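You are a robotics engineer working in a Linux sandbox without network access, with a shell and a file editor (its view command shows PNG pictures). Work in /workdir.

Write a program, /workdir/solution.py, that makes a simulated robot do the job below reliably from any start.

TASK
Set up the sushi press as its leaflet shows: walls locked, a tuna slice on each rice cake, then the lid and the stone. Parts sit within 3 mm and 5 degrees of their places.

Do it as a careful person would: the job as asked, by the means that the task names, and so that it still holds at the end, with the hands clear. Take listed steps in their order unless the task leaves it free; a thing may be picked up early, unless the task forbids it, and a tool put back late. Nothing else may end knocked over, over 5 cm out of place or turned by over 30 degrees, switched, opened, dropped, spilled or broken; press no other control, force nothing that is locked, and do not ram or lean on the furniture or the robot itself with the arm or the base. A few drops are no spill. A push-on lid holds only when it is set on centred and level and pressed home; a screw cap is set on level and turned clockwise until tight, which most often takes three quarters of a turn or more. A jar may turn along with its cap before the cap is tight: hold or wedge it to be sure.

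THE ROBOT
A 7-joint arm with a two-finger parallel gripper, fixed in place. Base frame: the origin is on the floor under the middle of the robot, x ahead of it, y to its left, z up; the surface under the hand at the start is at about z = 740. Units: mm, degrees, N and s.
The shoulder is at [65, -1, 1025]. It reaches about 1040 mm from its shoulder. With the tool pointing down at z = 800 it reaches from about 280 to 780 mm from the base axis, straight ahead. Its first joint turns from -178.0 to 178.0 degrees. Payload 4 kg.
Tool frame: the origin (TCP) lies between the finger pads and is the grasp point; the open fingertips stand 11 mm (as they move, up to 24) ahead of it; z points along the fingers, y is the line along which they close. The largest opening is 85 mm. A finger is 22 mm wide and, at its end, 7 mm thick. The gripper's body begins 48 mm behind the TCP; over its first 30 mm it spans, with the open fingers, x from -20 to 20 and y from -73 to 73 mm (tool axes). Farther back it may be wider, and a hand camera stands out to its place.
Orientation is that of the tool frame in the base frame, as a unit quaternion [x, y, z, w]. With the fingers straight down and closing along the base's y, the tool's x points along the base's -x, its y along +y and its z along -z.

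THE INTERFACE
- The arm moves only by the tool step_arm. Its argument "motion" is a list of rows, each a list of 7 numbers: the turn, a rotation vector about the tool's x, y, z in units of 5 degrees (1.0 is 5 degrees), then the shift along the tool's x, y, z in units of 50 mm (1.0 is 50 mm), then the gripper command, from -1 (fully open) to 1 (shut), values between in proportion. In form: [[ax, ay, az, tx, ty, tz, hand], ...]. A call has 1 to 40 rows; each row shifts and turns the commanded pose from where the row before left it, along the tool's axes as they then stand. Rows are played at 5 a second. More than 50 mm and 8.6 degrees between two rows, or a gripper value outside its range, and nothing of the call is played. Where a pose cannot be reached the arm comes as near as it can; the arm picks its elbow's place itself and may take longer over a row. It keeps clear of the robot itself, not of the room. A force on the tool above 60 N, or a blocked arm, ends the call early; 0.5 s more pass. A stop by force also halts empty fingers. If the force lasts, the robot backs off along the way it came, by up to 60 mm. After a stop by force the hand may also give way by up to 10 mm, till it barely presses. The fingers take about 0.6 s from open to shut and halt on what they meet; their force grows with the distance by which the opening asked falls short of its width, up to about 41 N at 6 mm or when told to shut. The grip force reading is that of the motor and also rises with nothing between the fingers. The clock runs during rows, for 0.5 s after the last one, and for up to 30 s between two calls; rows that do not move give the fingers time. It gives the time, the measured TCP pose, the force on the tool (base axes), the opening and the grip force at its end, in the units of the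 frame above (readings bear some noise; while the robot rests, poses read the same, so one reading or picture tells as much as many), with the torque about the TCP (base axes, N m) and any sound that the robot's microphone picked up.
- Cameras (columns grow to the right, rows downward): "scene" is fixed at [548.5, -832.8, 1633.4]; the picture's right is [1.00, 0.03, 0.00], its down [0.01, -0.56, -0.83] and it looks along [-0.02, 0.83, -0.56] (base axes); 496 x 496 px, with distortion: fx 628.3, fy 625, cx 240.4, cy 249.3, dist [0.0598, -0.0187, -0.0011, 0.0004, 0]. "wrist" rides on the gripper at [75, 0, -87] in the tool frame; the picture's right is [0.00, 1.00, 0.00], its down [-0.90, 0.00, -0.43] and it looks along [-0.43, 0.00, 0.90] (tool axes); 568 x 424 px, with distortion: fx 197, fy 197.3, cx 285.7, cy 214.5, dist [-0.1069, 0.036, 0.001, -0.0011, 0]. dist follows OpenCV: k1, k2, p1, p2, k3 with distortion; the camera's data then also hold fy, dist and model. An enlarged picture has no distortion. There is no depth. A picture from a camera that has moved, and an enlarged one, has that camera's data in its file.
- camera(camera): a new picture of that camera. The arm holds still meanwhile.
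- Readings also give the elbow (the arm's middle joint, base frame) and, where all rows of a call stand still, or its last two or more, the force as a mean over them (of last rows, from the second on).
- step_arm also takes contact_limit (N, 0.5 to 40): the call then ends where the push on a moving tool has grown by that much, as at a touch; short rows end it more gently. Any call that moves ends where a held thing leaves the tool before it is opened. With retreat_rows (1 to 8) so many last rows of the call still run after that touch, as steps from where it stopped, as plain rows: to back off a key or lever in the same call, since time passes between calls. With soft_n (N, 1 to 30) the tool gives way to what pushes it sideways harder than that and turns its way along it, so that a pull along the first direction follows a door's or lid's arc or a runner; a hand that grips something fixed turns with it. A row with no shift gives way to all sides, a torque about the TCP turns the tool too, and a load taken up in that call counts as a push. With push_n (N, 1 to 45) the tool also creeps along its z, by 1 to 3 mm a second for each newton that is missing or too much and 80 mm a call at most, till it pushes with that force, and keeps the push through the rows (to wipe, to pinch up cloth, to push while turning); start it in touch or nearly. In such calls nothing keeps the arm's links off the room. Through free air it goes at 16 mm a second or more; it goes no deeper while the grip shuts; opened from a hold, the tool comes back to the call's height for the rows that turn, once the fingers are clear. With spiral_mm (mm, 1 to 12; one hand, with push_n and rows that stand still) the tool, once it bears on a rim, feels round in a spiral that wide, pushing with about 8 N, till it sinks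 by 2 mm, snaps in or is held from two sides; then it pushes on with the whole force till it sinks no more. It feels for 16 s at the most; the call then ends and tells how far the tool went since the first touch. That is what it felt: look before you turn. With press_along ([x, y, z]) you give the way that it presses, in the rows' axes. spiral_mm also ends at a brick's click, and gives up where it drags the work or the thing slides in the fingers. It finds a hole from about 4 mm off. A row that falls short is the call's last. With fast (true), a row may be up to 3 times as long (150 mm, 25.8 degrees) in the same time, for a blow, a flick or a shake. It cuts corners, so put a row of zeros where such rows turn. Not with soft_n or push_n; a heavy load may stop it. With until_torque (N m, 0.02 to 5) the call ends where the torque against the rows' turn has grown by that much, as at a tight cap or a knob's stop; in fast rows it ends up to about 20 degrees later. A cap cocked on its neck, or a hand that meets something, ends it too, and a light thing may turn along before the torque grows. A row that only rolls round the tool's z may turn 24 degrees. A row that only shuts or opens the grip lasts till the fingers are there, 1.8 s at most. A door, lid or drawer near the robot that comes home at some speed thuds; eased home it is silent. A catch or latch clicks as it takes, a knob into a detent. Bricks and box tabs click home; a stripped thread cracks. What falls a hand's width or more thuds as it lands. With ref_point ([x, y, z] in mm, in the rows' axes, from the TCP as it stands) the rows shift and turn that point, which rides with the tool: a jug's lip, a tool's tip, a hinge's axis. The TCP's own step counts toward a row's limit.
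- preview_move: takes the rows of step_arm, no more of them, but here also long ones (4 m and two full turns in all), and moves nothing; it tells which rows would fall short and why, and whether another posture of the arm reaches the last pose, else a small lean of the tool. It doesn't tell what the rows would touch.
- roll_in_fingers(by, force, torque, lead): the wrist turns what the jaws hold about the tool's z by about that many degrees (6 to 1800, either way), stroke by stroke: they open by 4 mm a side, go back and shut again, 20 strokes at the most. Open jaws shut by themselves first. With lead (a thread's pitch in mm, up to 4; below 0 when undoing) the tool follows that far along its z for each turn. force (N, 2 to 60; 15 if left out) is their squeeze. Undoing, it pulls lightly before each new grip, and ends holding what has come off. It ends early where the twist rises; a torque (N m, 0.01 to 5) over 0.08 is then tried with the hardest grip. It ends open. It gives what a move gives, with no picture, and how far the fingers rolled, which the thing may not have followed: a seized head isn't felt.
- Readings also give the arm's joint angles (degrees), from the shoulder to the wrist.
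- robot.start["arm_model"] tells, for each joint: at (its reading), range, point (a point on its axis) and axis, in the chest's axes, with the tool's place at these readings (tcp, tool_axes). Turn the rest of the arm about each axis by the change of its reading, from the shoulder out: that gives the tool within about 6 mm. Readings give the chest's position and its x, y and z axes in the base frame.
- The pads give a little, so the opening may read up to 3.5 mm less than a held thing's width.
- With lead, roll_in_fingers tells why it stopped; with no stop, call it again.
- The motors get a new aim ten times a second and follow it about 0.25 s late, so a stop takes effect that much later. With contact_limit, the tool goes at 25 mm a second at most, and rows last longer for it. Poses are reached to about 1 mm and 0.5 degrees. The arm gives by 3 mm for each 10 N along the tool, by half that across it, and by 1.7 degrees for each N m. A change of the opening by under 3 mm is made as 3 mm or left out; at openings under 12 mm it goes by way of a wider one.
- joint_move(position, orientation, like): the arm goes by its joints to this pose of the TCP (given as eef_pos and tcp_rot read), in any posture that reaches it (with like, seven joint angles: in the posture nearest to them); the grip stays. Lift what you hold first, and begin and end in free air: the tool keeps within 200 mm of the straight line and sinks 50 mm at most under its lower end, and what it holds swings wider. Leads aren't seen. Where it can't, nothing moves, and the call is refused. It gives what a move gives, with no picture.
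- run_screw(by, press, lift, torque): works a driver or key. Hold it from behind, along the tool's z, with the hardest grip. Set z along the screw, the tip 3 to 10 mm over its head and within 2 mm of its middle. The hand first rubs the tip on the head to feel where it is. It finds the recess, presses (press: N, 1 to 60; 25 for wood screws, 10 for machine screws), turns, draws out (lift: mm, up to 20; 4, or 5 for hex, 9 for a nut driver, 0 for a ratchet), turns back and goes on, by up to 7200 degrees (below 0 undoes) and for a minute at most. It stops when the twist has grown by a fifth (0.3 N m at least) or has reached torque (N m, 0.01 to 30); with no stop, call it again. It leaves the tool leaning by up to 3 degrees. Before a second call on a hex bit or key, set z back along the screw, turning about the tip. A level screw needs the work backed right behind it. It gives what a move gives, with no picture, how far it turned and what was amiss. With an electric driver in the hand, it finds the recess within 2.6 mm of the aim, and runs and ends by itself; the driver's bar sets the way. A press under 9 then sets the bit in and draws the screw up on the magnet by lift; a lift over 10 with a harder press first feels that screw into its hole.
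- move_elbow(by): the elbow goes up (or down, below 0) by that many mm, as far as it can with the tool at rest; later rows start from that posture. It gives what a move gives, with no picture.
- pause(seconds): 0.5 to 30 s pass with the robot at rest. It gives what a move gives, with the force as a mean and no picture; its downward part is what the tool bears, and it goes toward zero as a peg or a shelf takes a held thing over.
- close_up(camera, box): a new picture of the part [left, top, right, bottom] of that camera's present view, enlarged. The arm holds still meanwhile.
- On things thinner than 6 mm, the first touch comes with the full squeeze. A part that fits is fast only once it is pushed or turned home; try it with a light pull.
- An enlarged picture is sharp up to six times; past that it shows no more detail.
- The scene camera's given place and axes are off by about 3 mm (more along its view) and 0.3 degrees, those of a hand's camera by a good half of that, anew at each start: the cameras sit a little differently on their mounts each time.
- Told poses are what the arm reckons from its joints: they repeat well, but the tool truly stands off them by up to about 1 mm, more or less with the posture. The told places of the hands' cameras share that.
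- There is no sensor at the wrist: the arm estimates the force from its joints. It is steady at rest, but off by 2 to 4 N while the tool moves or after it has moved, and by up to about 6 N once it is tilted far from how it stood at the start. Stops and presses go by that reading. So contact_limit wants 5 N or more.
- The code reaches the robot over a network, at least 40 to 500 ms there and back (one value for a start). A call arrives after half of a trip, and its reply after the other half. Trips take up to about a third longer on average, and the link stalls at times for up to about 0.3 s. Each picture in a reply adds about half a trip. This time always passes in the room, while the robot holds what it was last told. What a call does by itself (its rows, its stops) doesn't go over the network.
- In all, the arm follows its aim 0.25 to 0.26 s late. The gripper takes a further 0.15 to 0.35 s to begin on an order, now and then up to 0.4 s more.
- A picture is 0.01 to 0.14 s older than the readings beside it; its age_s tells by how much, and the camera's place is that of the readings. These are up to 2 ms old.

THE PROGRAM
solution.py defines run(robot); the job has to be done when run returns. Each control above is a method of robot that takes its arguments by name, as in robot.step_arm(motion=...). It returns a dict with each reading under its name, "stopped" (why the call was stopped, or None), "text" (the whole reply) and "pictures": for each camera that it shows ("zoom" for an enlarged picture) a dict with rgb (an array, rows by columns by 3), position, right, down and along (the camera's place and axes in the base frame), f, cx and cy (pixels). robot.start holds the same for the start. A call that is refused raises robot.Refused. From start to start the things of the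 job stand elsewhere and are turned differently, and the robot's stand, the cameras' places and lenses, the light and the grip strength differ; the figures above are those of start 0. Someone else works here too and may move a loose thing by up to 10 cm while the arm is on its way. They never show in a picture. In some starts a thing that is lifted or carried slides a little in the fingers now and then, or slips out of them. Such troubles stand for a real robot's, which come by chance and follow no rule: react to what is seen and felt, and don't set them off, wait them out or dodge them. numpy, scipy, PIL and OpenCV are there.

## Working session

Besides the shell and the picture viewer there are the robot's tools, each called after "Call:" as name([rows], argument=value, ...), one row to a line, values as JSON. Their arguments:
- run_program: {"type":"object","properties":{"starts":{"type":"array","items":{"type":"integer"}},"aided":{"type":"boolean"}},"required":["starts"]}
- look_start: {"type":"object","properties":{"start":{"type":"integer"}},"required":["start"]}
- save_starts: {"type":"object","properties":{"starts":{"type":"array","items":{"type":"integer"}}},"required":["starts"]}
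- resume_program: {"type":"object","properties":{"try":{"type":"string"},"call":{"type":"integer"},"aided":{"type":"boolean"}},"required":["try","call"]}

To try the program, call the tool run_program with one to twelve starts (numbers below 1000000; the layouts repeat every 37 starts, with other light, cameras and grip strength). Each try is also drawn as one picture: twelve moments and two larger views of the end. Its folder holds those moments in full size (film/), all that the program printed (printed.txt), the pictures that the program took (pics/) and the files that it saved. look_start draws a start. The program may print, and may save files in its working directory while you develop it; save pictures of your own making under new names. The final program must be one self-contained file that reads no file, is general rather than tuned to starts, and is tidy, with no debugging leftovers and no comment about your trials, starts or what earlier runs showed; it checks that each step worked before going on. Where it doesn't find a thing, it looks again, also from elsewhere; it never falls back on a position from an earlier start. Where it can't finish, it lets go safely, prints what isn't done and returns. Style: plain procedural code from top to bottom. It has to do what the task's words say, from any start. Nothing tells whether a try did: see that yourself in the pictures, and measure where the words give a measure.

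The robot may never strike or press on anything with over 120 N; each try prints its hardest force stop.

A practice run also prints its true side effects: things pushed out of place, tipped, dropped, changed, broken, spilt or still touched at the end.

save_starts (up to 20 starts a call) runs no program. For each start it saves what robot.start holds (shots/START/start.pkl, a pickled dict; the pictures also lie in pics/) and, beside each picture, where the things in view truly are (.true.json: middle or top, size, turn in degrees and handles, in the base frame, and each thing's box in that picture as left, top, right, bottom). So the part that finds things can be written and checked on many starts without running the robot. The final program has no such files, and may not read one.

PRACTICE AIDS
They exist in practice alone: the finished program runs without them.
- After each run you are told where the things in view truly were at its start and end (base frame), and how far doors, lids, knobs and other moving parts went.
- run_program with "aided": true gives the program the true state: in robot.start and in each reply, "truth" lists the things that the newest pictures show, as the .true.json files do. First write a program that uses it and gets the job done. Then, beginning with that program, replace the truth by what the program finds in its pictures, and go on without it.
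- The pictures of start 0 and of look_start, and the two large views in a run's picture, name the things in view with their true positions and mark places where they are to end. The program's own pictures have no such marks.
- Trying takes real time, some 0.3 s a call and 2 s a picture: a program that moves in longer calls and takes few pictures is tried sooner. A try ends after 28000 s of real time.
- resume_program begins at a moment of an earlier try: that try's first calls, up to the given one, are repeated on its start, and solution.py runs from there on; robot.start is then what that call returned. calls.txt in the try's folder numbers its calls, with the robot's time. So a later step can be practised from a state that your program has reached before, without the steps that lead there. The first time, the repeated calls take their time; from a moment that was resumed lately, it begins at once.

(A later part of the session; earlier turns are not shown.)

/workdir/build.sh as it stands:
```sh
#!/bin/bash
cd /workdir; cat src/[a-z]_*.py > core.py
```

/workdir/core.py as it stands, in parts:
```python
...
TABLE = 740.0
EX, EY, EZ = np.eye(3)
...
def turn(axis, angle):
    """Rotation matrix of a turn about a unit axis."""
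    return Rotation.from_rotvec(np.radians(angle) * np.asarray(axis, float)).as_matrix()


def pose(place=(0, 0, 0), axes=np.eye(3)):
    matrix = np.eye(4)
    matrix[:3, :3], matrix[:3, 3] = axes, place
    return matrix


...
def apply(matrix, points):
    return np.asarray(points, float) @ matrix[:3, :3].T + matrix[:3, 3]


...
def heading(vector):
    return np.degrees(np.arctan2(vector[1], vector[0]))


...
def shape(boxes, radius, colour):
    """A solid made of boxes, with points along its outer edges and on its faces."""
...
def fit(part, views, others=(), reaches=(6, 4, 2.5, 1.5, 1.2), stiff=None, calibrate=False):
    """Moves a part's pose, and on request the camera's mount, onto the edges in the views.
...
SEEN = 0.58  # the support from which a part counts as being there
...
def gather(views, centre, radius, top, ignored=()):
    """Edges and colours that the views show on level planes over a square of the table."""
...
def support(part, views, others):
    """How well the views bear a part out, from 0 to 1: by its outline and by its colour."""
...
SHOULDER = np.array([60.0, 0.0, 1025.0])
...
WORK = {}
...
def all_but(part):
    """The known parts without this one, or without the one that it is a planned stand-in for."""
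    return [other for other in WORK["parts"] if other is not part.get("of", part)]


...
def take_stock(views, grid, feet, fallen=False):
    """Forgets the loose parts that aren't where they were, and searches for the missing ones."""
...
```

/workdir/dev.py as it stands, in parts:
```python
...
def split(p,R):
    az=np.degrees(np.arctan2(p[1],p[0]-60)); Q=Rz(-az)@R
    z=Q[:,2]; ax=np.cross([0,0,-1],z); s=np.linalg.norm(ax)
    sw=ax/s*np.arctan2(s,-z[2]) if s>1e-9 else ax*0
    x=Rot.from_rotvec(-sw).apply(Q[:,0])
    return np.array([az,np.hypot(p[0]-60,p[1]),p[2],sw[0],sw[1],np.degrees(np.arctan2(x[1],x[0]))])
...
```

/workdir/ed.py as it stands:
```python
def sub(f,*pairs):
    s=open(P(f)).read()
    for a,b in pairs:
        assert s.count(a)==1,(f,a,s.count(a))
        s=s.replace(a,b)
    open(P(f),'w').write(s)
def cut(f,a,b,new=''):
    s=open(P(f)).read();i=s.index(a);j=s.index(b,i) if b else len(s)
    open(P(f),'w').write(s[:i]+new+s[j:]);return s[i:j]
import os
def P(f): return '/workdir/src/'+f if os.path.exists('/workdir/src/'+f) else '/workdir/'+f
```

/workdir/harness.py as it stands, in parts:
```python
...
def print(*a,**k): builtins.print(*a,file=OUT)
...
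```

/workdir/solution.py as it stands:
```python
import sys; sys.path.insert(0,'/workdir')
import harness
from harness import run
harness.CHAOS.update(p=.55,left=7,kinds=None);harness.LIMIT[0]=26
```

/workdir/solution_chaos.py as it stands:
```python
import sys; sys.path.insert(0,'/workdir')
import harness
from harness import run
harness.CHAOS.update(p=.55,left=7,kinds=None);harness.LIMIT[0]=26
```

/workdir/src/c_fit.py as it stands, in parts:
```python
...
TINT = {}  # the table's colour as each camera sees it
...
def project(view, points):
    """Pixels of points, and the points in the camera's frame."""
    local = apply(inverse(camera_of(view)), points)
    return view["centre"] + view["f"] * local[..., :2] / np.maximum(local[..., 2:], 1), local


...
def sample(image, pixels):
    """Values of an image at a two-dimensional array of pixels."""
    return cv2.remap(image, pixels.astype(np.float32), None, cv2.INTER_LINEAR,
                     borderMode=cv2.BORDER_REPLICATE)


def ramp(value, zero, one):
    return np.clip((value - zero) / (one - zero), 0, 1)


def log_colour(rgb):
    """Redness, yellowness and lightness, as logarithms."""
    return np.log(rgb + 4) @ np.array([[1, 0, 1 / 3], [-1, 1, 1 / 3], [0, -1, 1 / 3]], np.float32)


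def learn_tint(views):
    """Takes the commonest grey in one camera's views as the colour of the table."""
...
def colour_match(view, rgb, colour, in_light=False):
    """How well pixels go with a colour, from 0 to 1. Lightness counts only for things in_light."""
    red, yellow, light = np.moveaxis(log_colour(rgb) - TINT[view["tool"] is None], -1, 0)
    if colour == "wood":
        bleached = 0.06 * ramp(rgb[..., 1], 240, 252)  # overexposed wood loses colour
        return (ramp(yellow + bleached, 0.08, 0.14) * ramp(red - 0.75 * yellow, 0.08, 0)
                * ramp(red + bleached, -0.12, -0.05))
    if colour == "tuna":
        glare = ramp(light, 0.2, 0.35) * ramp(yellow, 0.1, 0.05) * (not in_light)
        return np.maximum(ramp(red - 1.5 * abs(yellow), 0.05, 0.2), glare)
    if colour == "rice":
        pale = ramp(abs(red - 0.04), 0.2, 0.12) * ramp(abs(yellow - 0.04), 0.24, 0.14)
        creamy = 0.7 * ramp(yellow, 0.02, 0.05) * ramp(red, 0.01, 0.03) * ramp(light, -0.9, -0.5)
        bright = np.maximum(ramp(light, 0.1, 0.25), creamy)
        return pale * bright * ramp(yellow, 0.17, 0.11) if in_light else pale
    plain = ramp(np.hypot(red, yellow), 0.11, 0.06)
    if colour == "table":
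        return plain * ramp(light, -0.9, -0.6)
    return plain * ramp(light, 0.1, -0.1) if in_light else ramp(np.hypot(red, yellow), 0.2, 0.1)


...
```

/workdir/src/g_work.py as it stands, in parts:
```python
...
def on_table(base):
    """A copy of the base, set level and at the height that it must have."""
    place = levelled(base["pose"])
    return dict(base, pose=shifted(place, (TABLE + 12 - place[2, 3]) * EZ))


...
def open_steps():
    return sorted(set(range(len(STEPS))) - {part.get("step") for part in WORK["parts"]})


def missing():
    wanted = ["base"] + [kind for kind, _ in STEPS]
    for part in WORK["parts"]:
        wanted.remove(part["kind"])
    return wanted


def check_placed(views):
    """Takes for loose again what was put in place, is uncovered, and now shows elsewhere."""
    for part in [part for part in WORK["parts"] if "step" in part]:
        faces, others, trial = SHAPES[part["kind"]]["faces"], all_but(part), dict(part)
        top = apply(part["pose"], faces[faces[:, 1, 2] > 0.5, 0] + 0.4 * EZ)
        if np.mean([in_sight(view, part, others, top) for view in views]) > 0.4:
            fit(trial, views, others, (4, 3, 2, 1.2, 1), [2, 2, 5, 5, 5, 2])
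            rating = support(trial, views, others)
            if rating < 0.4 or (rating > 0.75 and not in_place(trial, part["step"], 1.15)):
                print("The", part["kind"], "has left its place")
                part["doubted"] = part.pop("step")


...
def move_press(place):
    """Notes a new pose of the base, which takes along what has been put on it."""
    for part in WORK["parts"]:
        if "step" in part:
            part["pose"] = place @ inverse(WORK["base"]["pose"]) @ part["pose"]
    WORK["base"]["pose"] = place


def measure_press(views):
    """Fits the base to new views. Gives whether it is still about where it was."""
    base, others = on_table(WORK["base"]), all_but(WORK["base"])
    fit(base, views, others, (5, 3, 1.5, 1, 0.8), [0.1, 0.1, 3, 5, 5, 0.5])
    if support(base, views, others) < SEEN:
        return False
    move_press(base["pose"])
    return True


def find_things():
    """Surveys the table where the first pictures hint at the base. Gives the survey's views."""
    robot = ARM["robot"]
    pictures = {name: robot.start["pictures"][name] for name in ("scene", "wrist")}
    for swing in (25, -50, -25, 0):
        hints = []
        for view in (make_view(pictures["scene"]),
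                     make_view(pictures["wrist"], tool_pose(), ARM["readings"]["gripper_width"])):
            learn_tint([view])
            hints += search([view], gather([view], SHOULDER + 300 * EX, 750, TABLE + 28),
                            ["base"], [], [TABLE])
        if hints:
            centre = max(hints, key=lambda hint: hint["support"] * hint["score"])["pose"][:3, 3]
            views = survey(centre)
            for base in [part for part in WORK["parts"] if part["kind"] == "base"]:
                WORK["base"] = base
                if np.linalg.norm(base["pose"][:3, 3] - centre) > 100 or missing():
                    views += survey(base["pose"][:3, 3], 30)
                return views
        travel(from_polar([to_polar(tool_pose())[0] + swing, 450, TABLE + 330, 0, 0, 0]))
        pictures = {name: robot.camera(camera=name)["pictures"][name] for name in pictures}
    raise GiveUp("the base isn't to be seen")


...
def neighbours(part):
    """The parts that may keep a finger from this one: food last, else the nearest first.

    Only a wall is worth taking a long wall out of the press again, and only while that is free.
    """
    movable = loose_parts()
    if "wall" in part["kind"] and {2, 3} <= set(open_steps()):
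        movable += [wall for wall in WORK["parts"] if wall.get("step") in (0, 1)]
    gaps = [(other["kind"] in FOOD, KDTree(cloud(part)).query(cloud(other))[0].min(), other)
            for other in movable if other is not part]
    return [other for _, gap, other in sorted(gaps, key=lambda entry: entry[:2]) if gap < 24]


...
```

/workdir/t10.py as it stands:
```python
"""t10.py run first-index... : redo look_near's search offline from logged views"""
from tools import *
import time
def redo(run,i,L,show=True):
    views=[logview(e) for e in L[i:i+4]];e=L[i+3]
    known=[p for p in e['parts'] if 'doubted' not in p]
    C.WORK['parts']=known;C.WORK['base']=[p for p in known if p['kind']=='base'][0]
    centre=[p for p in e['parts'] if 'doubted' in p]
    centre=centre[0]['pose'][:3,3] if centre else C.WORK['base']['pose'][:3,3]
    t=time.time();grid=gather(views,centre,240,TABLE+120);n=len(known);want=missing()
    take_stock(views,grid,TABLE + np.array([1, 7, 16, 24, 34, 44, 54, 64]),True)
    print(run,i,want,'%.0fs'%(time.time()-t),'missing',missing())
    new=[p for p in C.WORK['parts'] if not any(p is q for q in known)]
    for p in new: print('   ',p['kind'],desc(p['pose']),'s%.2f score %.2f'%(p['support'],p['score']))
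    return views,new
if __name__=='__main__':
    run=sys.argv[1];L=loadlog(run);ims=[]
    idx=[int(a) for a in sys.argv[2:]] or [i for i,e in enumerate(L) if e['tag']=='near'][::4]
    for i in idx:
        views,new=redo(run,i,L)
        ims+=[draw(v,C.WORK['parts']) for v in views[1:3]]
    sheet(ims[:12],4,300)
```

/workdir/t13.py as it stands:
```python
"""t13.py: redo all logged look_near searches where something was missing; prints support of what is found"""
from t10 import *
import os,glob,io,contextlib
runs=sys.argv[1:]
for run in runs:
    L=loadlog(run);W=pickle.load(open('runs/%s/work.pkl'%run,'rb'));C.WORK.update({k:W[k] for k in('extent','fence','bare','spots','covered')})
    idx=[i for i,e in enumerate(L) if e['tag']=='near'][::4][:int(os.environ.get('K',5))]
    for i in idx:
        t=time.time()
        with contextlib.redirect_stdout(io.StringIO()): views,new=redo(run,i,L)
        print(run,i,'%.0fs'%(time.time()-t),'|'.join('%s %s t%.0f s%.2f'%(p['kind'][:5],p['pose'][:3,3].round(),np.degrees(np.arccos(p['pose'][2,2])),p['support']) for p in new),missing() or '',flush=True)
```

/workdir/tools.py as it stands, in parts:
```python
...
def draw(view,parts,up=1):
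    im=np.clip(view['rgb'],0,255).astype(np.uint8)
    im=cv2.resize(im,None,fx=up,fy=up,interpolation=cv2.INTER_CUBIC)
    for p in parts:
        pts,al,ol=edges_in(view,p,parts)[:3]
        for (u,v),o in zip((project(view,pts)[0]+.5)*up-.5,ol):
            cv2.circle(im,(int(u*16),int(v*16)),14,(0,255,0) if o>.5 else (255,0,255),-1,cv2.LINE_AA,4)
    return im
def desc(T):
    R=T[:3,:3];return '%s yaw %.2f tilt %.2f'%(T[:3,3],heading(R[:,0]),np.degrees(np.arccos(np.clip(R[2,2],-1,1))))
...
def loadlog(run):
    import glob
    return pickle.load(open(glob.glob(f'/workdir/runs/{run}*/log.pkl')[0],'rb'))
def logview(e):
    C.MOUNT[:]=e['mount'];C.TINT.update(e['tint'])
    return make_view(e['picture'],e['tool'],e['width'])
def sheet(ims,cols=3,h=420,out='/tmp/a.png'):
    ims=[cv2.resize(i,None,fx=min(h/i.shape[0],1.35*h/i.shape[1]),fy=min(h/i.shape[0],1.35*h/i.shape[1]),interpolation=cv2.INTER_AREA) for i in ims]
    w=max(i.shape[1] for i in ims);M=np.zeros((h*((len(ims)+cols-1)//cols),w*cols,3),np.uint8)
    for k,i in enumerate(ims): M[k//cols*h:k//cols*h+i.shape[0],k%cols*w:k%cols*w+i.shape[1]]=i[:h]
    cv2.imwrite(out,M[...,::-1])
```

```bash
cd /workdir && export OMP_NUM_THREADS=1 OPENBLAS_NUM_THREADS=1 && python3 - <<'EOF'
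from ed import *
cut('g_work.py','''    base, others = on_table(WORK["base"]), all_but(WORK["base"])
    fit(base, views, others, (5, 3, 1.5, 1, 0.8)''','''

def find_things''','''    others, trials = all_but(WORK["base"]), []
    for wider in ((), (12, 9, 7)):
        base = on_table(WORK["base"])
        fit(base, views, others, (*wider, 5, 3, 1.5, 1, 0.8), [0.1, 0.1, 3, 5, 5, 0.5])
        trials.append((support(base, views, others) - 0.15 * bool(wider), base["pose"]))
    score, place = max(trials, key=lambda trial: trial[0])
    if score > SEEN:
        move_press(place)
    return score > SEEN
''')
sub('g_work.py',('''    for part in [part for part in WORK["parts"] if "step" in part]:
        faces, others''','''    placed = [part for part in WORK["parts"] if "step" in part]
    for part in sorted(placed, key=lambda part: -part["step"]):
        if part["kind"] == "long wall" and long_walls_locked():
            continue
        faces, others'''),
('''def missing():
''','''def long_walls_locked():
    return any(part.get("step") in (2, 3) for part in WORK["parts"])


def missing():
'''),
('''if "wall" in part["kind"] and {2, 3} <= set(open_steps()):''','''if "wall" in part["kind"] and not long_walls_locked():'''))
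EOF
./build.sh; cat > /tmp/d.py <<'EOF'
import sys; sys.path.insert(0,'/workdir')
from t10 import *
run='038_start128';L=loadlog(run);W=pickle.load(open('runs/%s/work.pkl'%run,'rb'));C.WORK.update({k:W[k] for k in('extent','fence','bare','spots','covered')})
cand=C.candidates
def c2(kind,poses,count,views,known):
    r=cand(kind,poses,count,views,known)
    print('cands',kind,len(poses))
    for p in sorted(r,key=lambda p:-p['support'])[:5]: print('   ',desc(p['pose']),'s%.2f score %.2f'%(p['support'],p['score']))
    near=[(s,p) for s,p in poses if np.linalg.norm(p[:3,3]-[453,235,765])<30]
    for s,p in near[:6]: print('   near',desc(p),'%.2f'%s)
    return r
C.candidates=c2
for i in map(int,sys.argv[1:]):
    print([ (p['kind'],p['pose'][:3,3]) for p in L[i+3]['parts'] if 'doubted' in p])
    views,new=redo(run,i,L)
    t=dict(kind='short wall',pose=[p for p in L[111]['parts'] if p['kind']=='short wall' and 'step' not in p][0]['pose'])
    t['pose']=pose([453,235,765],turn(EZ,heading(C.WORK['base']['pose'][:,0])));
    for yaw in range(0,180,15):
        u=dict(t,pose=pose([453,235,765],turn(EZ,yaw)));fit(u,views,C.WORK['parts'],(5,3,2,1.5));s=support(u,views,C.WORK['parts'])
        if s>.5: print(yaw,desc(u['pose']),s)
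EOF
python3 /tmp/d.py 95 113
```

```text
[('short wall', array([452.89, 233.73, 776.48]))]
cands short wall 37
    [436.38 404.26 863.25] yaw -80.83 tilt 90.37 s0.78 score 0.37
    [473.61 341.15 794.51] yaw 12.66 tilt 5.15 s0.53 score 0.55
    [491.52 368.49 798.35] yaw 13.66 tilt 2.78 s0.52 score 0.48
    [464.35 339.09 794.54] yaw 12.73 tilt 5.10 s0.52 score 0.52
    [498.87 346.99 794.27] yaw 12.63 tilt 4.75 s0.50 score 0.55
   near [453.3  235.49 764.42] yaw 29.43 tilt 178.81 0.28
cands short wall 220
    [452.74 236.17 752.67] yaw 29.58 tilt 165.89 s0.52 score 0.31
    [445.63 248.39 755.09] yaw 29.63 tilt 25.06 s0.45 score 0.57
    [457.31 237.35 765.39] yaw -159.20 tilt 20.78 s0.40 score 0.27
    [454.1  233.61 753.05] yaw -150.42 tilt 25.73 s0.38 score 0.49
    [461.18 263.57 803.46] yaw -98.78 tilt 107.13 s0.37 score 0.21
   near [456.08 232.3  753.09] yaw -150.58 tilt 24.35 0.49
   near [446.82 249.46 755.11] yaw 28.47 tilt 27.54 0.57
   near [453.08 236.19 764.56] yaw 29.87 tilt 32.05 0.16
   near [445.68 250.47 754.68] yaw 28.33 tilt 60.44 0.10
   near [456.9  227.68 759.51] yaw -144.02 tilt 81.80 0.08
   near [455.88 230.17 756.44] yaw -149.60 tilt 100.43 0.12
cands short wall 220
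    [493.02 423.7  840.26] yaw 20.88 tilt 53.33 s0.63 score 0.37
    [465.41 363.13 796.33] yaw 11.47 tilt 17.99 s0.62 score 0.48
    [457.51 420.46 816.31] yaw -169.31 tilt 24.58 s0.60 score 0.48
    [473.18 420.03 837.11] yaw -176.90 tilt 55.72 s0.57 score 0.37
    [504.25 348.61 808.51] yaw 12.67 tilt 170.46 s0.56 score 0.38
038_start128 95 ['short wall'] 28s missing []
    short wall [436.38 404.26 863.25] yaw -80.83 tilt 90.37 s0.78 score 0.37
[('short wall', array([476.78, 427.86, 780.43]))]
cands short wall 37
    [508.29 369.26 778.48] yaw 14.09 tilt 8.00 s0.54 score 0.45
    [450.67 396.62 831.26] yaw 11.66 tilt 6.24 s0.52 score 0.55
    [401.67 370.35 785.67] yaw 101.84 tilt 3.20 s0.50 score 1.00
    [474.17 366.63 779.91] yaw 11.83 tilt 0.71 s0.50 score 0.47
    [461.03 399.19 830.49] yaw 11.38 tilt 6.67 s0.46 score 0.54
   near [451.54 248.01 763.71] yaw 31.77 tilt 2.60 0.48
   near [452.78 244.68 764.19] yaw 31.68 tilt 169.16 0.28
   near [454.07 231.4  743.94] yaw -150.87 tilt 82.80 0.17
cands short wall 220
    [451.67 241.18 768.67] yaw 24.84 tilt 24.18 s0.56 score 0.19
    [451.01 242.19 766.07] yaw 26.35 tilt 163.60 s0.55 score 0.28
    [450.66 243.96 768.43] yaw 25.41 tilt 162.30 s0.55 score 0.21
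    [456.47 235.14 759.02] yaw -143.95 tilt 23.45 s0.44 score 0.48
    [446.78 237.91 767.96] yaw 16.77 tilt 28.42 s0.43 score 0.28
   near [447.91 252.69 764.71] yaw 32.73 tilt 15.56 0.46
   near [456.68 239.88 763.1 ] yaw -147.23 tilt 22.42 0.48
   near [445.37 251.77 763.85] yaw 31.70 tilt 19.93 0.44
   near [449.06 254.79 766.29] yaw 32.40 tilt 16.49 0.45
   near [451.47 237.9  753.47] yaw -152.23 tilt 31.13 0.22
   near [446.86 257.53 770.48] yaw 28.08 tilt 43.16 0.12
cands short wall 220
    [461.12 399.11 830.82] yaw -168.78 tilt 7.01 s0.48 score 0.48
    [469.17 383.58 818.05] yaw -167.44 tilt 29.71 s0.45 score 0.51
    [472.3  382.83 807.68] yaw -17.09 tilt 58.27 s0.45 score 0.43
    [475.84 386.75 807.62] yaw -168.30 tilt 31.23 s0.44 score 0.45
    [463.08 382.2  818.07] yaw -167.43 tilt 29.75 s0.44 score 0.52
038_start128 113 ['short wall'] 30s missing ['short wall']
30 [452.84 234.8  764.32] yaw 29.65 tilt 0.30 0.6075937963591143
```

```bash
cd /workdir && export OMP_NUM_THREADS=1 OPENBLAS_NUM_THREADS=1 && cat > /tmp/d2.py <<'EOF'
import sys; sys.path.insert(0,'/workdir')
from t10 import *
run='038_start128';L=loadlog(run);ims=[]
for i in (95,113):
    views=[logview(e) for e in L[i:i+4]];known=[p for p in L[i+3]['parts'] if 'doubted' not in p]
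    u=dict(kind='short wall',pose=pose([453,235,765],turn(EZ,29.6)));fit(u,views,known,(5,3,2,1.5));print(desc(u['pose']),support(u,views,known),[round(support(u,[v],known),2) for v in views])
    for v in views:
        im=draw(v,[u],2);c=(project(v,u['pose'][:3,3])[0]*2).astype(int);c=np.clip(c,200,np.array(im.shape[1::-1])-200)
        ims.append(im[c[1]-200:c[1]+200,c[0]-200:c[0]+200])
        m=SHAPES['short wall'];n=m['faces'][:,1]@u['pose'][:3,:3].T
        pts=(apply(u['pose'],m['faces'][:,0])+.4*n)[n[:,2]>.5];rgb=sample(v['rgb'],project(v,pts)[0][None])[0]
        print(np.median(rgb,0),np.median(log_colour(rgb)-TINT[False],0),colour_match(v,rgb,'wood').mean())
sheet(ims,4,400)
EOF
python3 /tmp/d2.py
```

```text
[453.26 235.18 764.84] yaw 29.51 tilt 0.14 0.45913434995385216 [np.float64(0.87), np.float64(0.0), np.float64(0.0), np.float64(0.95)]
[254.44 254.43 210.04] [-0.05  0.09  0.15] 0.69664687
[254.44 254.51 229.43] [-0.05 -0.    0.17] 0.0
[254.75 254.73 232.93] [-0.05 -0.02  0.18] 0.0
[239.36 202.74 149.48] [ 0.11  0.19 -0.06] 1.0
[452.84 234.82 764.35] yaw 29.64 tilt 0.26 0.6233892240143402 [np.float64(0.0), np.float64(0.0), np.float64(0.81), np.float64(0.86)]
[254.61 254.56 224.61] [-0.05  0.02  0.17] 0.031525414
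[254.15 254.37 229.94] [-0.05 -0.    0.17] 0.0
[156.35 123.74  81.24] [ 0.14  0.27 -0.56] 0.97315663
[87.43 77.71 62.32] [ 0.05  0.08 -0.98] 0.31076726
```

View /tmp/a.png

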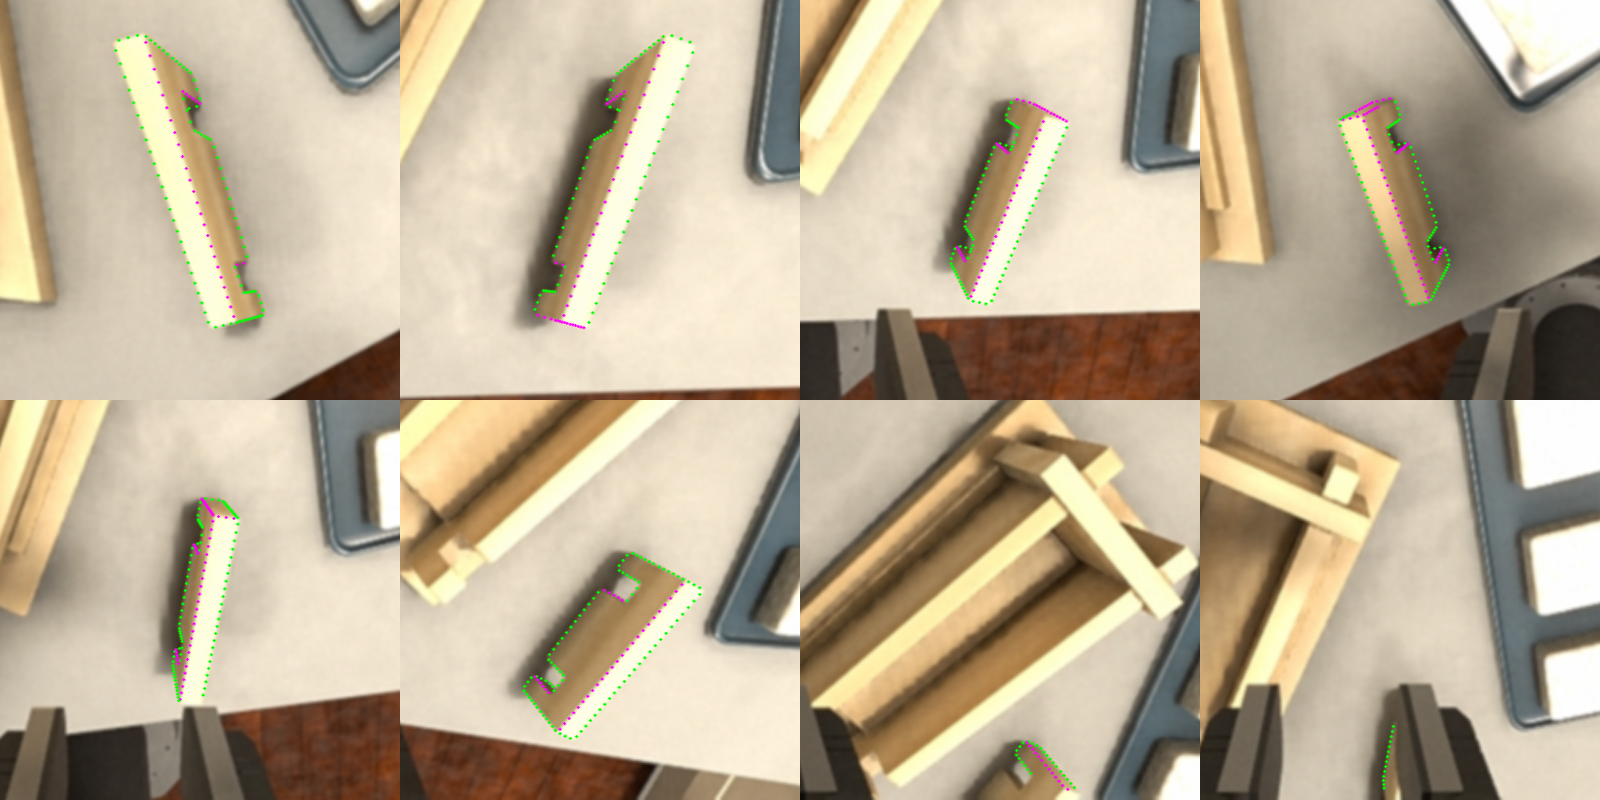

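```bash
cd /workdir && export OMP_NUM_THREADS=1 OPENBLAS_NUM_THREADS=1 && python3 - <<'EOF'
from ed import *
sub('c_fit.py',('''        bleached = 0.06 * ramp(rgb[..., 1], 240, 252)  # overexposed wood loses colour
        return (ramp(yellow + bleached, 0.08, 0.14) * ramp(red - 0.75 * yellow, 0.08, 0)
                * ramp(red + bleached, -0.12, -0.05))
''','''        trace = ramp(rgb[..., 1] - rgb[..., 2], 6, 14) if in_light else 0.8
        overexposed = ramp(rgb[..., 1], 240, 250) * trace  # a trace of yellow is all that is left
        return np.maximum(ramp(yellow, 0.08, 0.14) * ramp(red - 0.75 * yellow, 0.08, 0)
                          * ramp(red, -0.12, -0.05), overexposed)
'''))
EOF
./build.sh; cat > t23.py <<'EOF'
"""t23.py GAIN RUNS: redo the first survey offline, with a gain on the pictures; compares with the start's truth"""
from tools import *
import glob,time
gain=float(sys.argv[1])
for d in sorted(sum((glob.glob('runs/%s*/log.pkl'%p) for p in sys.argv[2:]),[])):
    L=pickle.load(open(d,'rb'));idx=[i for i,e in enumerate(L) if e['tag']=='survey'][:12]
    ref=[e for e in L if e['tag']=='calib'][0]['parts']
    views=[]
    for i in idx:
        e=dict(L[i]);e['picture']=dict(e['picture'],rgb=np.clip(e['picture']['rgb']*gain,0,255).astype(np.uint8));views.append(logview(e))
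    C.WORK.update(parts=[],base=None,extent=C.SHOULDER[None,:2]);t=time.time()
    centre=[p for p in ref if p['kind']=='base'][0]['pose'][:3,3]
    learn_tint(views);grid=gather(views,centre,540,TABLE+72);take_stock(views,grid,(TABLE+1,TABLE+7))
    bad=[(p['kind'],p['pose'][:3,3].round(),round(p['support'],2)) for p in C.WORK['parts'] if not any(q['kind']==p['kind'] and np.linalg.norm((q['pose']-p['pose'])[:3,3])<6 for q in ref)]
    print(d[5:17],'light %.2f'%TINT[False][2],'%.0fs'%(time.time()-t),'min s %.2f'%min(p['support'] for p in C.WORK['parts']),'missing',missing(),'other',bad,flush=True)
EOF
(python3 t23.py 1 035_start110 037_start120 038_start126 038_start128 038_start129 036_start116 037_start118 037_start124; python3 t13.py 038_start128) > /tmp/o1 2>&1 &
python3 t23.py 1.15 035_start110 037_start120 038_start126 038_start128 038_start129 036_start116 037_start118 037_start124 > /tmp/o2 2>&1; python3 /tmp/d2.py; wait; cat /tmp/o1 /tmp/o2
```

```text
[453.27 235.16 764.91] yaw 29.52 tilt 0.19 0.9762725120925636 [np.float64(0.96), np.float64(0.94), np.float64(0.94), np.float64(0.95)]
[254.44 254.42 210.08] [-0.05  0.09  0.15] 0.8
[254.45 254.51 229.45] [-0.05 -0.    0.17] 0.8
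[254.75 254.72 232.91] [-0.05 -0.02  0.18] 0.8
[239.29 202.68 149.42] [ 0.11  0.19 -0.06] 1.0
[452.85 234.72 764.42] yaw 29.64 tilt 0.24 0.9372799426306042 [np.float64(0.93), np.float64(0.91), np.float64(0.81), np.float64(0.86)]
[254.59 254.5  224.57] [-0.05  0.02  0.17] 0.8
[254.16 254.36 230.09] [-0.05 -0.01  0.17] 0.8
[156.6  124.03  81.43] [ 0.14  0.27 -0.55] 0.9525427
[86.83 77.08 62.5 ] [ 0.05  0.08 -0.98] 0.3080029
035_start110 light 5.29 12s min s 0.92 missing [] other []
036_start116 light 5.08 15s min s 0.80 missing [] other []
037_start118 light 5.10 14s min s 0.80 missing [] other []
037_start120 light 5.21 13s min s 0.91 missing [] other []
037_start124 light 5.09 11s min s 0.73 missing [] other []
038_start126 light 5.27 12s min s 0.87 missing [] other []
038_start128 light 5.35 12s min s 0.83 missing [] other []
038_start129 light 5.09 11s min s 0.90 missing [] other []
038_start128 30 17s long  [505. 314. 756.] t113 s0.95 
038_start128 34 20s long  [505. 314. 755.] t112 s0.93 
038_start128 59 32s short [562. 406. 801.] t34 s0.94 
038_start128 72 3s short [559. 406. 781.] t0 s0.94 
038_start128 81 3s short [234. 581. 767.] t75 s0.95 
035_start110 light 5.41 12s min s 0.60 missing ['short wall', 'rice cake'] other [('rice cake', array([378., 780., 743.]), np.float64(0.6))]
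036_start116 light 5.21 14s min s 0.80 missing [] other []
037_start118 light 5.24 13s min s 0.81 missing [] other []
037_start120 light 5.34 12s min s 0.80 missing [] other []
037_start124 light 5.23 11s min s 0.73 missing [] other []
038_start126 light 5.36 13s min s 0.84 missing [] other []
038_start128 light 5.40 16s min s 0.67 missing ['rice cake', 'rice cake', 'rice cake'] other []
038_start129 light 5.22 12s min s 0.90 missing [] other []
```

```bash
cd /workdir && export OMP_NUM_THREADS=1 OPENBLAS_NUM_THREADS=1 && python3 - <<'EOF'
from ed import *
cut('c_fit.py','''    if colour == "wood":
''','''    if colour == "tuna":''','''    burnt = ramp(rgb[..., 1], 240, 250)  # overexposure leaves a trace of yellow at most
    if colour == "wood":
        trace = ramp(rgb[..., 1] - rgb[..., 2], 6, 14) if in_light else 0.8
        return np.maximum(ramp(yellow, 0.08, 0.14) * ramp(red - 0.75 * yellow, 0.08, 0)
                          * ramp(red, -0.12, -0.05), burnt * trace)
''')
sub('c_fit.py',('''        return pale * bright * ramp(yellow, 0.17, 0.11) if in_light else pale
''','''        match = pale * bright * ramp(yellow, 0.17, 0.11) if in_light else pale
        return np.maximum(match, burnt * ramp(rgb[..., 2], 230, 245))
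'''))
EOF
./build.sh
python3 t23.py 1 035_start110 037_start120 038_start126 038_start128 038_start129 036_start116 037_start118 037_start124 035_start104 036_start115 > /tmp/o1 2>&1 &
python3 t23.py 1.15 035_start110 037_start120 038_start126 038_start128 038_start129 > /tmp/o2 2>&1; python3 t23.py 1.08 035_start110 038_start128 >> /tmp/o2;  python3 t23.py 0.7 035_start102 035_start105 038_start125 >> /tmp/o2; wait; cat /tmp/o1 /tmp/o2; python3 - <<'EOF'
import glob,pickle,numpy as np
v={}
for d in sorted(glob.glob('/workdir/runs/0[23]*/log.pkl')):
    s=d.split('/')[-2].split('start')[1]
    if s in v: continue
    try: L=pickle.load(open(d,'rb'))
    except Exception: continue
    t=[e['tint'].get(False) for e in L if e['tag']=='calib']
    if t: v[s]=t[0][2]
print(len(v),np.sort(list(v.values())).round(2))
EOF
```

```text
035_start104 light 4.94 15s min s 0.78 missing [] other []
035_start110 light 5.29 15s min s 0.92 missing [] other []
036_start115 light 4.97 15s min s 0.78 missing [] other []
036_start116 light 5.08 15s min s 0.80 missing [] other []
037_start118 light 5.10 15s min s 0.80 missing [] other []
037_start120 light 5.21 15s min s 0.91 missing [] other []
037_start124 light 5.09 14s min s 0.73 missing [] other []
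038_start126 light 5.27 14s min s 0.87 missing [] other []
038_start128 light 5.35 14s min s 0.83 missing [] other []
038_start129 light 5.09 16s min s 0.90 missing [] other []
035_start110 light 5.41 16s min s 0.80 missing ['short wall'] other []
037_start120 light 5.34 15s min s 0.80 missing [] other []
038_start126 light 5.36 16s min s 0.88 missing [] other []
038_start128 light 5.40 18s min s 0.67 missing [] other []
038_start129 light 5.22 14s min s 0.90 missing [] other []
035_start110 light 5.37 15s min s 0.82 missing [] other []
038_start128 light 5.40 14s min s 0.75 missing [] other []
035_start102 light 4.37 13s min s 0.86 missing [] other []
035_start105 light 4.34 15s min s 0.72 missing [] other []
038_start125 light 4.41 18s min s 0.86 missing [] other []
56 [4.68 4.71 4.76 4.76 4.76 4.76 4.78 4.81 4.82 4.83 4.83 4.84 4.85 4.87
 4.87 4.87 4.88 4.91 4.91 4.92 4.94 4.94 4.94 4.95 4.95 4.96 4.97 4.98
 5.   5.   5.02 5.04 5.05 5.05 5.06 5.06 5.06 5.06 5.08 5.09 5.09 5.1
 5.1  5.1  5.13 5.15 5.16 5.16 5.18 5.18 5.21 5.26 5.27 5.29 5.3  5.35]
```

```bash
cd /workdir && cp solution_chaos.py solution.py && awk 'length>100' core.py | wc -l && python3 -m pyflakes core.py 2>&1 | head
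```

```text
0
python3.13: No module named pyflakes
```

Call:
run_program(starts=[126,128,110,130,131,132])

```text
start 126: the program ran to its end; ended at 1188 s after 903 calls; force stops 0; side effects: none; picture: runs/039_start126/film.png
truly, at the start (base frame, mm): press base middle [481.0, 345.0, 752.0], turned -53.0 degrees; long press wall middle [337.0, 607.0, 772.0], turned -50.0 degrees; short press wall middle [225.0, 480.0, 772.0], turned -148.0 degrees; long press wall middle [303.0, 578.0, 772.0], turned -50.0 degrees; short press wall middle [307.0, 503.0, 772.0], turned -50.0 degrees; rice cake middle [568.0, 164.0, 754.0], turned -41.0 degrees; tuna slice middle [628.0, 111.0, 749.0], turned -41.0 degrees; rice cake middle [616.0, 218.0, 754.0], turned -41.0 degrees; tuna slice middle [676.0, 165.0, 749.0], turned -41.0 degrees; rice cake middle [664.0, 272.0, 754.0], turned -41.0 degrees; tuna slice middle [724.0, 219.0, 749.0], turned -41.0 degrees; press lid middle [131.0, 588.0, 765.0], turned -87.0 degrees; press stone middle [289.0, 420.0, 770.0], turned -7.0 degrees; draining board middle [260.0, 542.0, 747.0], turned -50.0 degrees; grinder nut middle [48.0, 769.0, 893.0], turned -45.0 degrees; grinder head middle [48.0, 769.0, 865.0], turned -45.0 degrees
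truly, at the end (base frame, mm): press base middle [494.0, 289.0, 752.0], turned -33.0 degrees; long press wall middle [511.0, 317.0, 780.0], turned -33.0 degrees; short press wall middle [426.0, 334.0, 780.0], turned -123.0 degrees; long press wall middle [476.0, 263.0, 780.0], turned -33.0 degrees; short press wall middle [562.0, 246.0, 780.0], turned -123.0 degrees; rice cake middle [452.0, 317.0, 774.0], turned -33.0 degrees; rice cake middle [493.0, 290.0, 774.0], turned 56.0 degrees; press lid middle [495.0, 291.0, 812.0], turned -33.0 degrees; press stone middle [493.0, 288.0, 833.0], turned -33.0 degrees; sushi plate middle [662.0, 184.0, 744.0], turned -36.0 degrees
[160] Trying again: the held thing left the tool
[213] Trying again: the held thing left the tool
[272] Trying again: the short wall had to be drawn clear
[346] Trying again: the short wall had to be drawn clear
[425] Trying again: the held thing left the tool
[576] Trying again: the rice cake isn't where it was
[619] Trying again: the held thing left the tool
[910] Trying again: the held thing left the tool
[933] Trying again: the tuna slice isn't where it was
[1014] Trying again: the held thing left the tool
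[1097] Trying again: the held thing left the tool

start 128: the program ran to its end; ended at 1179 s after 846 calls; force stops 0; side effects: none; picture: runs/039_start128/film.png
truly, at the start (base frame, mm): press base middle [480.0, 386.0, 752.0], turned -167.0 degrees; long press wall middle [341.0, 614.0, 772.0], turned -52.0 degrees; short press wall middle [234.0, 606.0, 772.0], turned -52.0 degrees; long press wall middle [306.0, 587.0, 772.0], turned -52.0 degrees; short press wall middle [308.0, 512.0, 772.0], turned -52.0 degrees; rice cake middle [569.0, 187.0, 754.0], turned -39.0 degrees; tuna slice middle [631.0, 136.0, 749.0], turned -39.0 degrees; rice cake middle [614.0, 243.0, 754.0], turned -39.0 degrees; tuna slice middle [676.0, 192.0, 749.0], turned -39.0 degrees; rice cake middle [659.0, 298.0, 754.0], turned -39.0 degrees; tuna slice middle [722.0, 248.0, 749.0], turned -39.0 degrees; press lid middle [173.0, 542.0, 765.0], turned 165.0 degrees; press stone middle [260.0, 442.0, 770.0], turned 38.0 degrees; sushi plate middle [645.0, 217.0, 744.0], turned -39.0 degrees; draining board middle [263.0, 553.0, 747.0], turned -52.0 degrees
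truly, at the end (base frame, mm): press base middle [480.0, 386.0, 752.0], turned -167.0 degrees; long press wall middle [473.0, 417.0, 780.0], turned -167.0 degrees; short press wall middle [401.0, 368.0, 780.0], turned -76.0 degrees; long press wall middle [488.0, 355.0, 780.0], turned -167.0 degrees; short press wall middle [559.0, 404.0, 780.0], turned 103.0 degrees; press lid middle [481.0, 386.0, 812.0], turned -167.0 degrees; press stone middle [481.0, 387.0, 833.0], turned 13.0 degrees; sushi plate middle [644.0, 218.0, 744.0], turned -39.0 degrees; draining board middle [258.0, 552.0, 747.0], turned -52.0 degrees
[116] Trying again: the held thing left the tool
[201] Trying again: the held thing left the tool
[250] Trying again: stopped in row 5: the held thing left the tool; the commanded pose is now th
[424] Trying again: the held thing left the tool
[694] Trying again: the held thing left the tool
[792] Trying again: the held thing left the tool
[884] Trying again: the held thing left the tool
[1094] Trying again: the held thing left the tool

start 110: the program ran to its end; ended at 1288 s after 861 calls; force stops 0; side effects: none; picture: runs/039_start110/film.png
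truly, at the start (base frame, mm): press base middle [455.0, 309.0, 752.0], turned -118.0 degrees; long press wall middle [322.0, 526.0, 772.0], turned -47.0 degrees; short press wall middle [215.0, 508.0, 772.0], turned -47.0 degrees; long press wall middle [289.0, 496.0, 772.0], turned -47.0 degrees; short press wall middle [298.0, 421.0, 772.0], turned -47.0 degrees; rice cake middle [547.0, 99.0, 754.0], turned -50.0 degrees; tuna slice middle [599.0, 38.0, 749.0], turned -50.0 degrees; rice cake middle [602.0, 146.0, 754.0], turned -50.0 degrees; tuna slice middle [653.0, 85.0, 749.0], turned -50.0 degrees; rice cake middle [657.0, 193.0, 754.0], turned -50.0 degrees; tuna slice middle [708.0, 132.0, 749.0], turned -50.0 degrees; press lid middle [164.0, 408.0, 765.0], turned -89.0 degrees; press stone middle [257.0, 348.0, 770.0], turned 43.0 degrees; draining board middle [249.0, 458.0, 747.0], turned -47.0 degrees; grinder nut middle [48.0, 699.0, 893.0], turned -45.0 degrees; grinder head middle [48.0, 699.0, 865.0], turned -45.0 degrees
truly, at the end (base frame, mm): press base middle [456.0, 309.0, 752.0], turned -118.0 degrees; long press wall middle [484.0, 294.0, 780.0], turned 62.0 degrees; short press wall middle [418.0, 237.0, 780.0], turned -28.0 degrees; long press wall middle [427.0, 324.0, 780.0], turned -118.0 degrees; short press wall middle [494.0, 381.0, 780.0], turned 152.0 degrees; press lid middle [457.0, 309.0, 812.0], turned -118.0 degrees; press stone middle [456.0, 308.0, 833.0], turned 62.0 degrees; draining board middle [252.0, 458.0, 747.0], turned -47.0 degrees; sushi plate middle [619.0, 129.0, 744.0], turned -49.0 degrees
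[174] Trying again: the held thing left the tool
[429] Trying again: the held thing left the tool
[655] Trying again: the held thing left the tool
[735] Trying again: the rice cake isn't where it was
[782] Trying again: the held thing left the tool
[982] Trying again: the held thing left the tool
[1051] Trying again: the tuna slice isn't where it was
[1093] Trying again: the held thing left the tool
[1186] Trying again: the held thing left the tool

start 130: the program ran to its end; ended at 1157 s after 821 calls; force stops 0; side effects: none; picture: runs/039_start130/film.png
truly, at the start (base frame, mm): press base middle [596.0, 149.0, 752.0], turned -163.0 degrees; long press wall middle [478.0, 419.0, 772.0], turned -56.0 degrees; short press wall middle [370.0, 419.0, 772.0], turned -56.0 degrees; long press wall middle [440.0, 394.0, 772.0], turned -56.0 degrees; short press wall middle [437.0, 319.0, 772.0], turned -56.0 degrees; rice cake middle [645.0, -48.0, 754.0], turned -42.0 degrees; tuna slice middle [705.0, -102.0, 749.0], turned -42.0 degrees; rice cake middle [693.0, 5.0, 754.0], turned -42.0 degrees; tuna slice middle [753.0, -48.0, 749.0], turned -42.0 degrees; rice cake middle [741.0, 59.0, 754.0], turned -42.0 degrees; tuna slice middle [801.0, 5.0, 749.0], turned -42.0 degrees; press lid middle [207.0, 366.0, 761.0], turned -95.0 degrees; press stone middle [368.0, 210.0, 770.0], turned -166.0 degrees
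truly, at the end (base frame, mm): press base middle [596.0, 149.0, 752.0], turned -163.0 degrees; long press wall middle [587.0, 180.0, 780.0], turned -163.0 degrees; short press wall middle [674.0, 174.0, 780.0], turned -73.0 degrees; long press wall middle [606.0, 119.0, 780.0], turned -163.0 degrees; short press wall middle [519.0, 125.0, 780.0], turned 107.0 degrees; press lid middle [597.0, 148.0, 812.0], turned -163.0 degrees; press stone middle [596.0, 150.0, 833.0], turned -163.0 degrees; draining board middle [395.0, 363.0, 747.0], turned -56.0 degrees; sushi plate middle [720.0, -18.0, 744.0], turned -43.0 degrees
[116] Trying again: stopped in row 6: the held thing left the tool; the commanded pose is now th
[187] Trying again: the held thing left the tool
[364] Trying again: the held thing left the tool
[403] Trying again: stopped in row 11: the held thing left the tool; the commanded pose is now t
[448] Trying again: the short wall had to be drawn clear
[567] Trying again: the held thing left the tool
[834] Trying again: the held thing left the tool
[1014] Trying again: the held thing left the tool

start 131: the program ran to its end; ended at 1043 s after 873 calls; force stops 0; side effects: none; picture: runs/039_start131/film.png
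truly, at the start (base frame, mm): press base middle [495.0, 268.0, 752.0], turned 80.0 degrees; long press wall middle [370.0, 504.0, 772.0], turned -45.0 degrees; short press wall middle [264.0, 483.0, 772.0], turned -45.0 degrees; long press wall middle [338.0, 472.0, 772.0], turned -45.0 degrees; short press wall middle [349.0, 398.0, 772.0], turned -45.0 degrees; rice cake middle [570.0, 72.0, 754.0], turned -43.0 degrees; tuna slice middle [629.0, 17.0, 749.0], turned -43.0 degrees; rice cake middle [620.0, 124.0, 754.0], turned -43.0 degrees; tuna slice middle [678.0, 69.0, 749.0], turned -43.0 degrees; rice cake middle [669.0, 176.0, 754.0], turned -43.0 degrees; tuna slice middle [727.0, 121.0, 749.0], turned -43.0 degrees; press lid middle [176.0, 415.0, 765.0], turned -134.0 degrees; press stone middle [264.0, 332.0, 770.0], turned -18.0 degrees; sushi plate middle [649.0, 96.0, 744.0], turned -43.0 degrees; draining board middle [299.0, 433.0, 747.0], turned -45.0 degrees; box leaflet middle [638.0, 623.0, 873.0], turned -45.0 degrees
truly, at the end (base frame, mm): press base middle [495.0, 267.0, 752.0], turned 80.0 degrees; long press wall middle [527.0, 262.0, 780.0], turned -100.0 degrees; short press wall middle [482.0, 187.0, 780.0], turned -10.0 degrees; long press wall middle [463.0, 273.0, 780.0], turned -100.0 degrees; short press wall middle [509.0, 348.0, 780.0], turned 170.0 degrees; press lid middle [495.0, 268.0, 812.0], turned 81.0 degrees; press stone middle [496.0, 268.0, 833.0], turned 80.0 degrees; draining board middle [300.0, 444.0, 747.0], turned -44.0 degrees; sushi plate middle [649.0, 97.0, 744.0], turned -43.0 degrees
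[216] Trying again: the held thing left the tool
[263] Trying again: the short wall doesn't show in the fingers
[502] Trying again: the held thing left the tool
[621] Trying again: the held thing left the tool
[662] Trying again: stopped in row 14: the held thing left the tool; the commanded pose is now t
[716] Trying again: the fingers didn't close on the tuna slice
[815] Trying again: the tuna slice doesn't sit right
[841] Trying again: the tuna slice had to be pushed along
[885] Trying again: the tuna slice doesn't show in the fingers
[911] Trying again: the tuna slice isn't where it was
[960] Trying again: the lid isn't where it was

start 132: the program ran to its end; ended at 1418 s after 1213 calls; force stops 0; side effects: none; picture: runs/039_start132/film.png
truly, at the start (base frame, mm): press base middle [527.0, -95.0, 752.0], turned 22.0 degrees; long press wall middle [521.0, 178.0, 772.0], turned -99.0 degrees; short press wall middle [441.0, 251.0, 772.0], turned -99.0 degrees; long press wall middle [477.0, 185.0, 772.0], turned -99.0 degrees; short press wall middle [423.0, 132.0, 772.0], turned -99.0 degrees; rice cake middle [440.0, -314.0, 754.0], turned -91.0 degrees; tuna slice middle [439.0, -394.0, 749.0], turned -91.0 degrees; rice cake middle [512.0, -315.0, 754.0], turned -91.0 degrees; tuna slice middle [511.0, -395.0, 749.0], turned -91.0 degrees; rice cake middle [584.0, -316.0, 754.0], turned -91.0 degrees; tuna slice middle [583.0, -396.0, 749.0], turned -91.0 degrees; press lid middle [362.0, 311.0, 765.0], turned -126.0 degrees; press stone middle [343.0, 96.0, 770.0], turned 94.0 degrees; sushi plate middle [512.0, -355.0, 744.0], turned -91.0 degrees
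truly, at the end (base frame, mm): press base middle [534.0, -108.0, 752.0], turned 17.0 degrees; long press wall middle [544.0, -138.0, 780.0], turned 17.0 degrees; short press wall middle [457.0, -132.0, 780.0], turned 108.0 degrees; long press wall middle [524.0, -77.0, 780.0], turned -163.0 degrees; short press wall middle [648.0, 89.0, 764.0], turned -180.0 degrees; press lid middle [534.0, -108.0, 812.0], turned 18.0 degrees; press stone middle [449.0, 20.0, 762.0], turned 60.0 degrees; draining board middle [422.0, 193.0, 747.0], turned -99.0 degrees; box leaflet middle [842.0, 90.0, 873.0], turned -90.0 degrees
[110] Trying again: the held thing left the tool
[178] Trying again: stopped in row 6: the held thing left the tool; the commanded pose is now th
[369] Trying again: the short wall doesn't go into its place
[539] Trying again: the held thing left the tool
[700] Trying again: the held thing left the tool
[807] Trying again: the held thing left the tool
[878] Trying again: the held thing left the tool
[891] The short wall has left its place
[1416] Stopped: the short wall can't be brought to its place
[1416] Not done: short wall, stone
```

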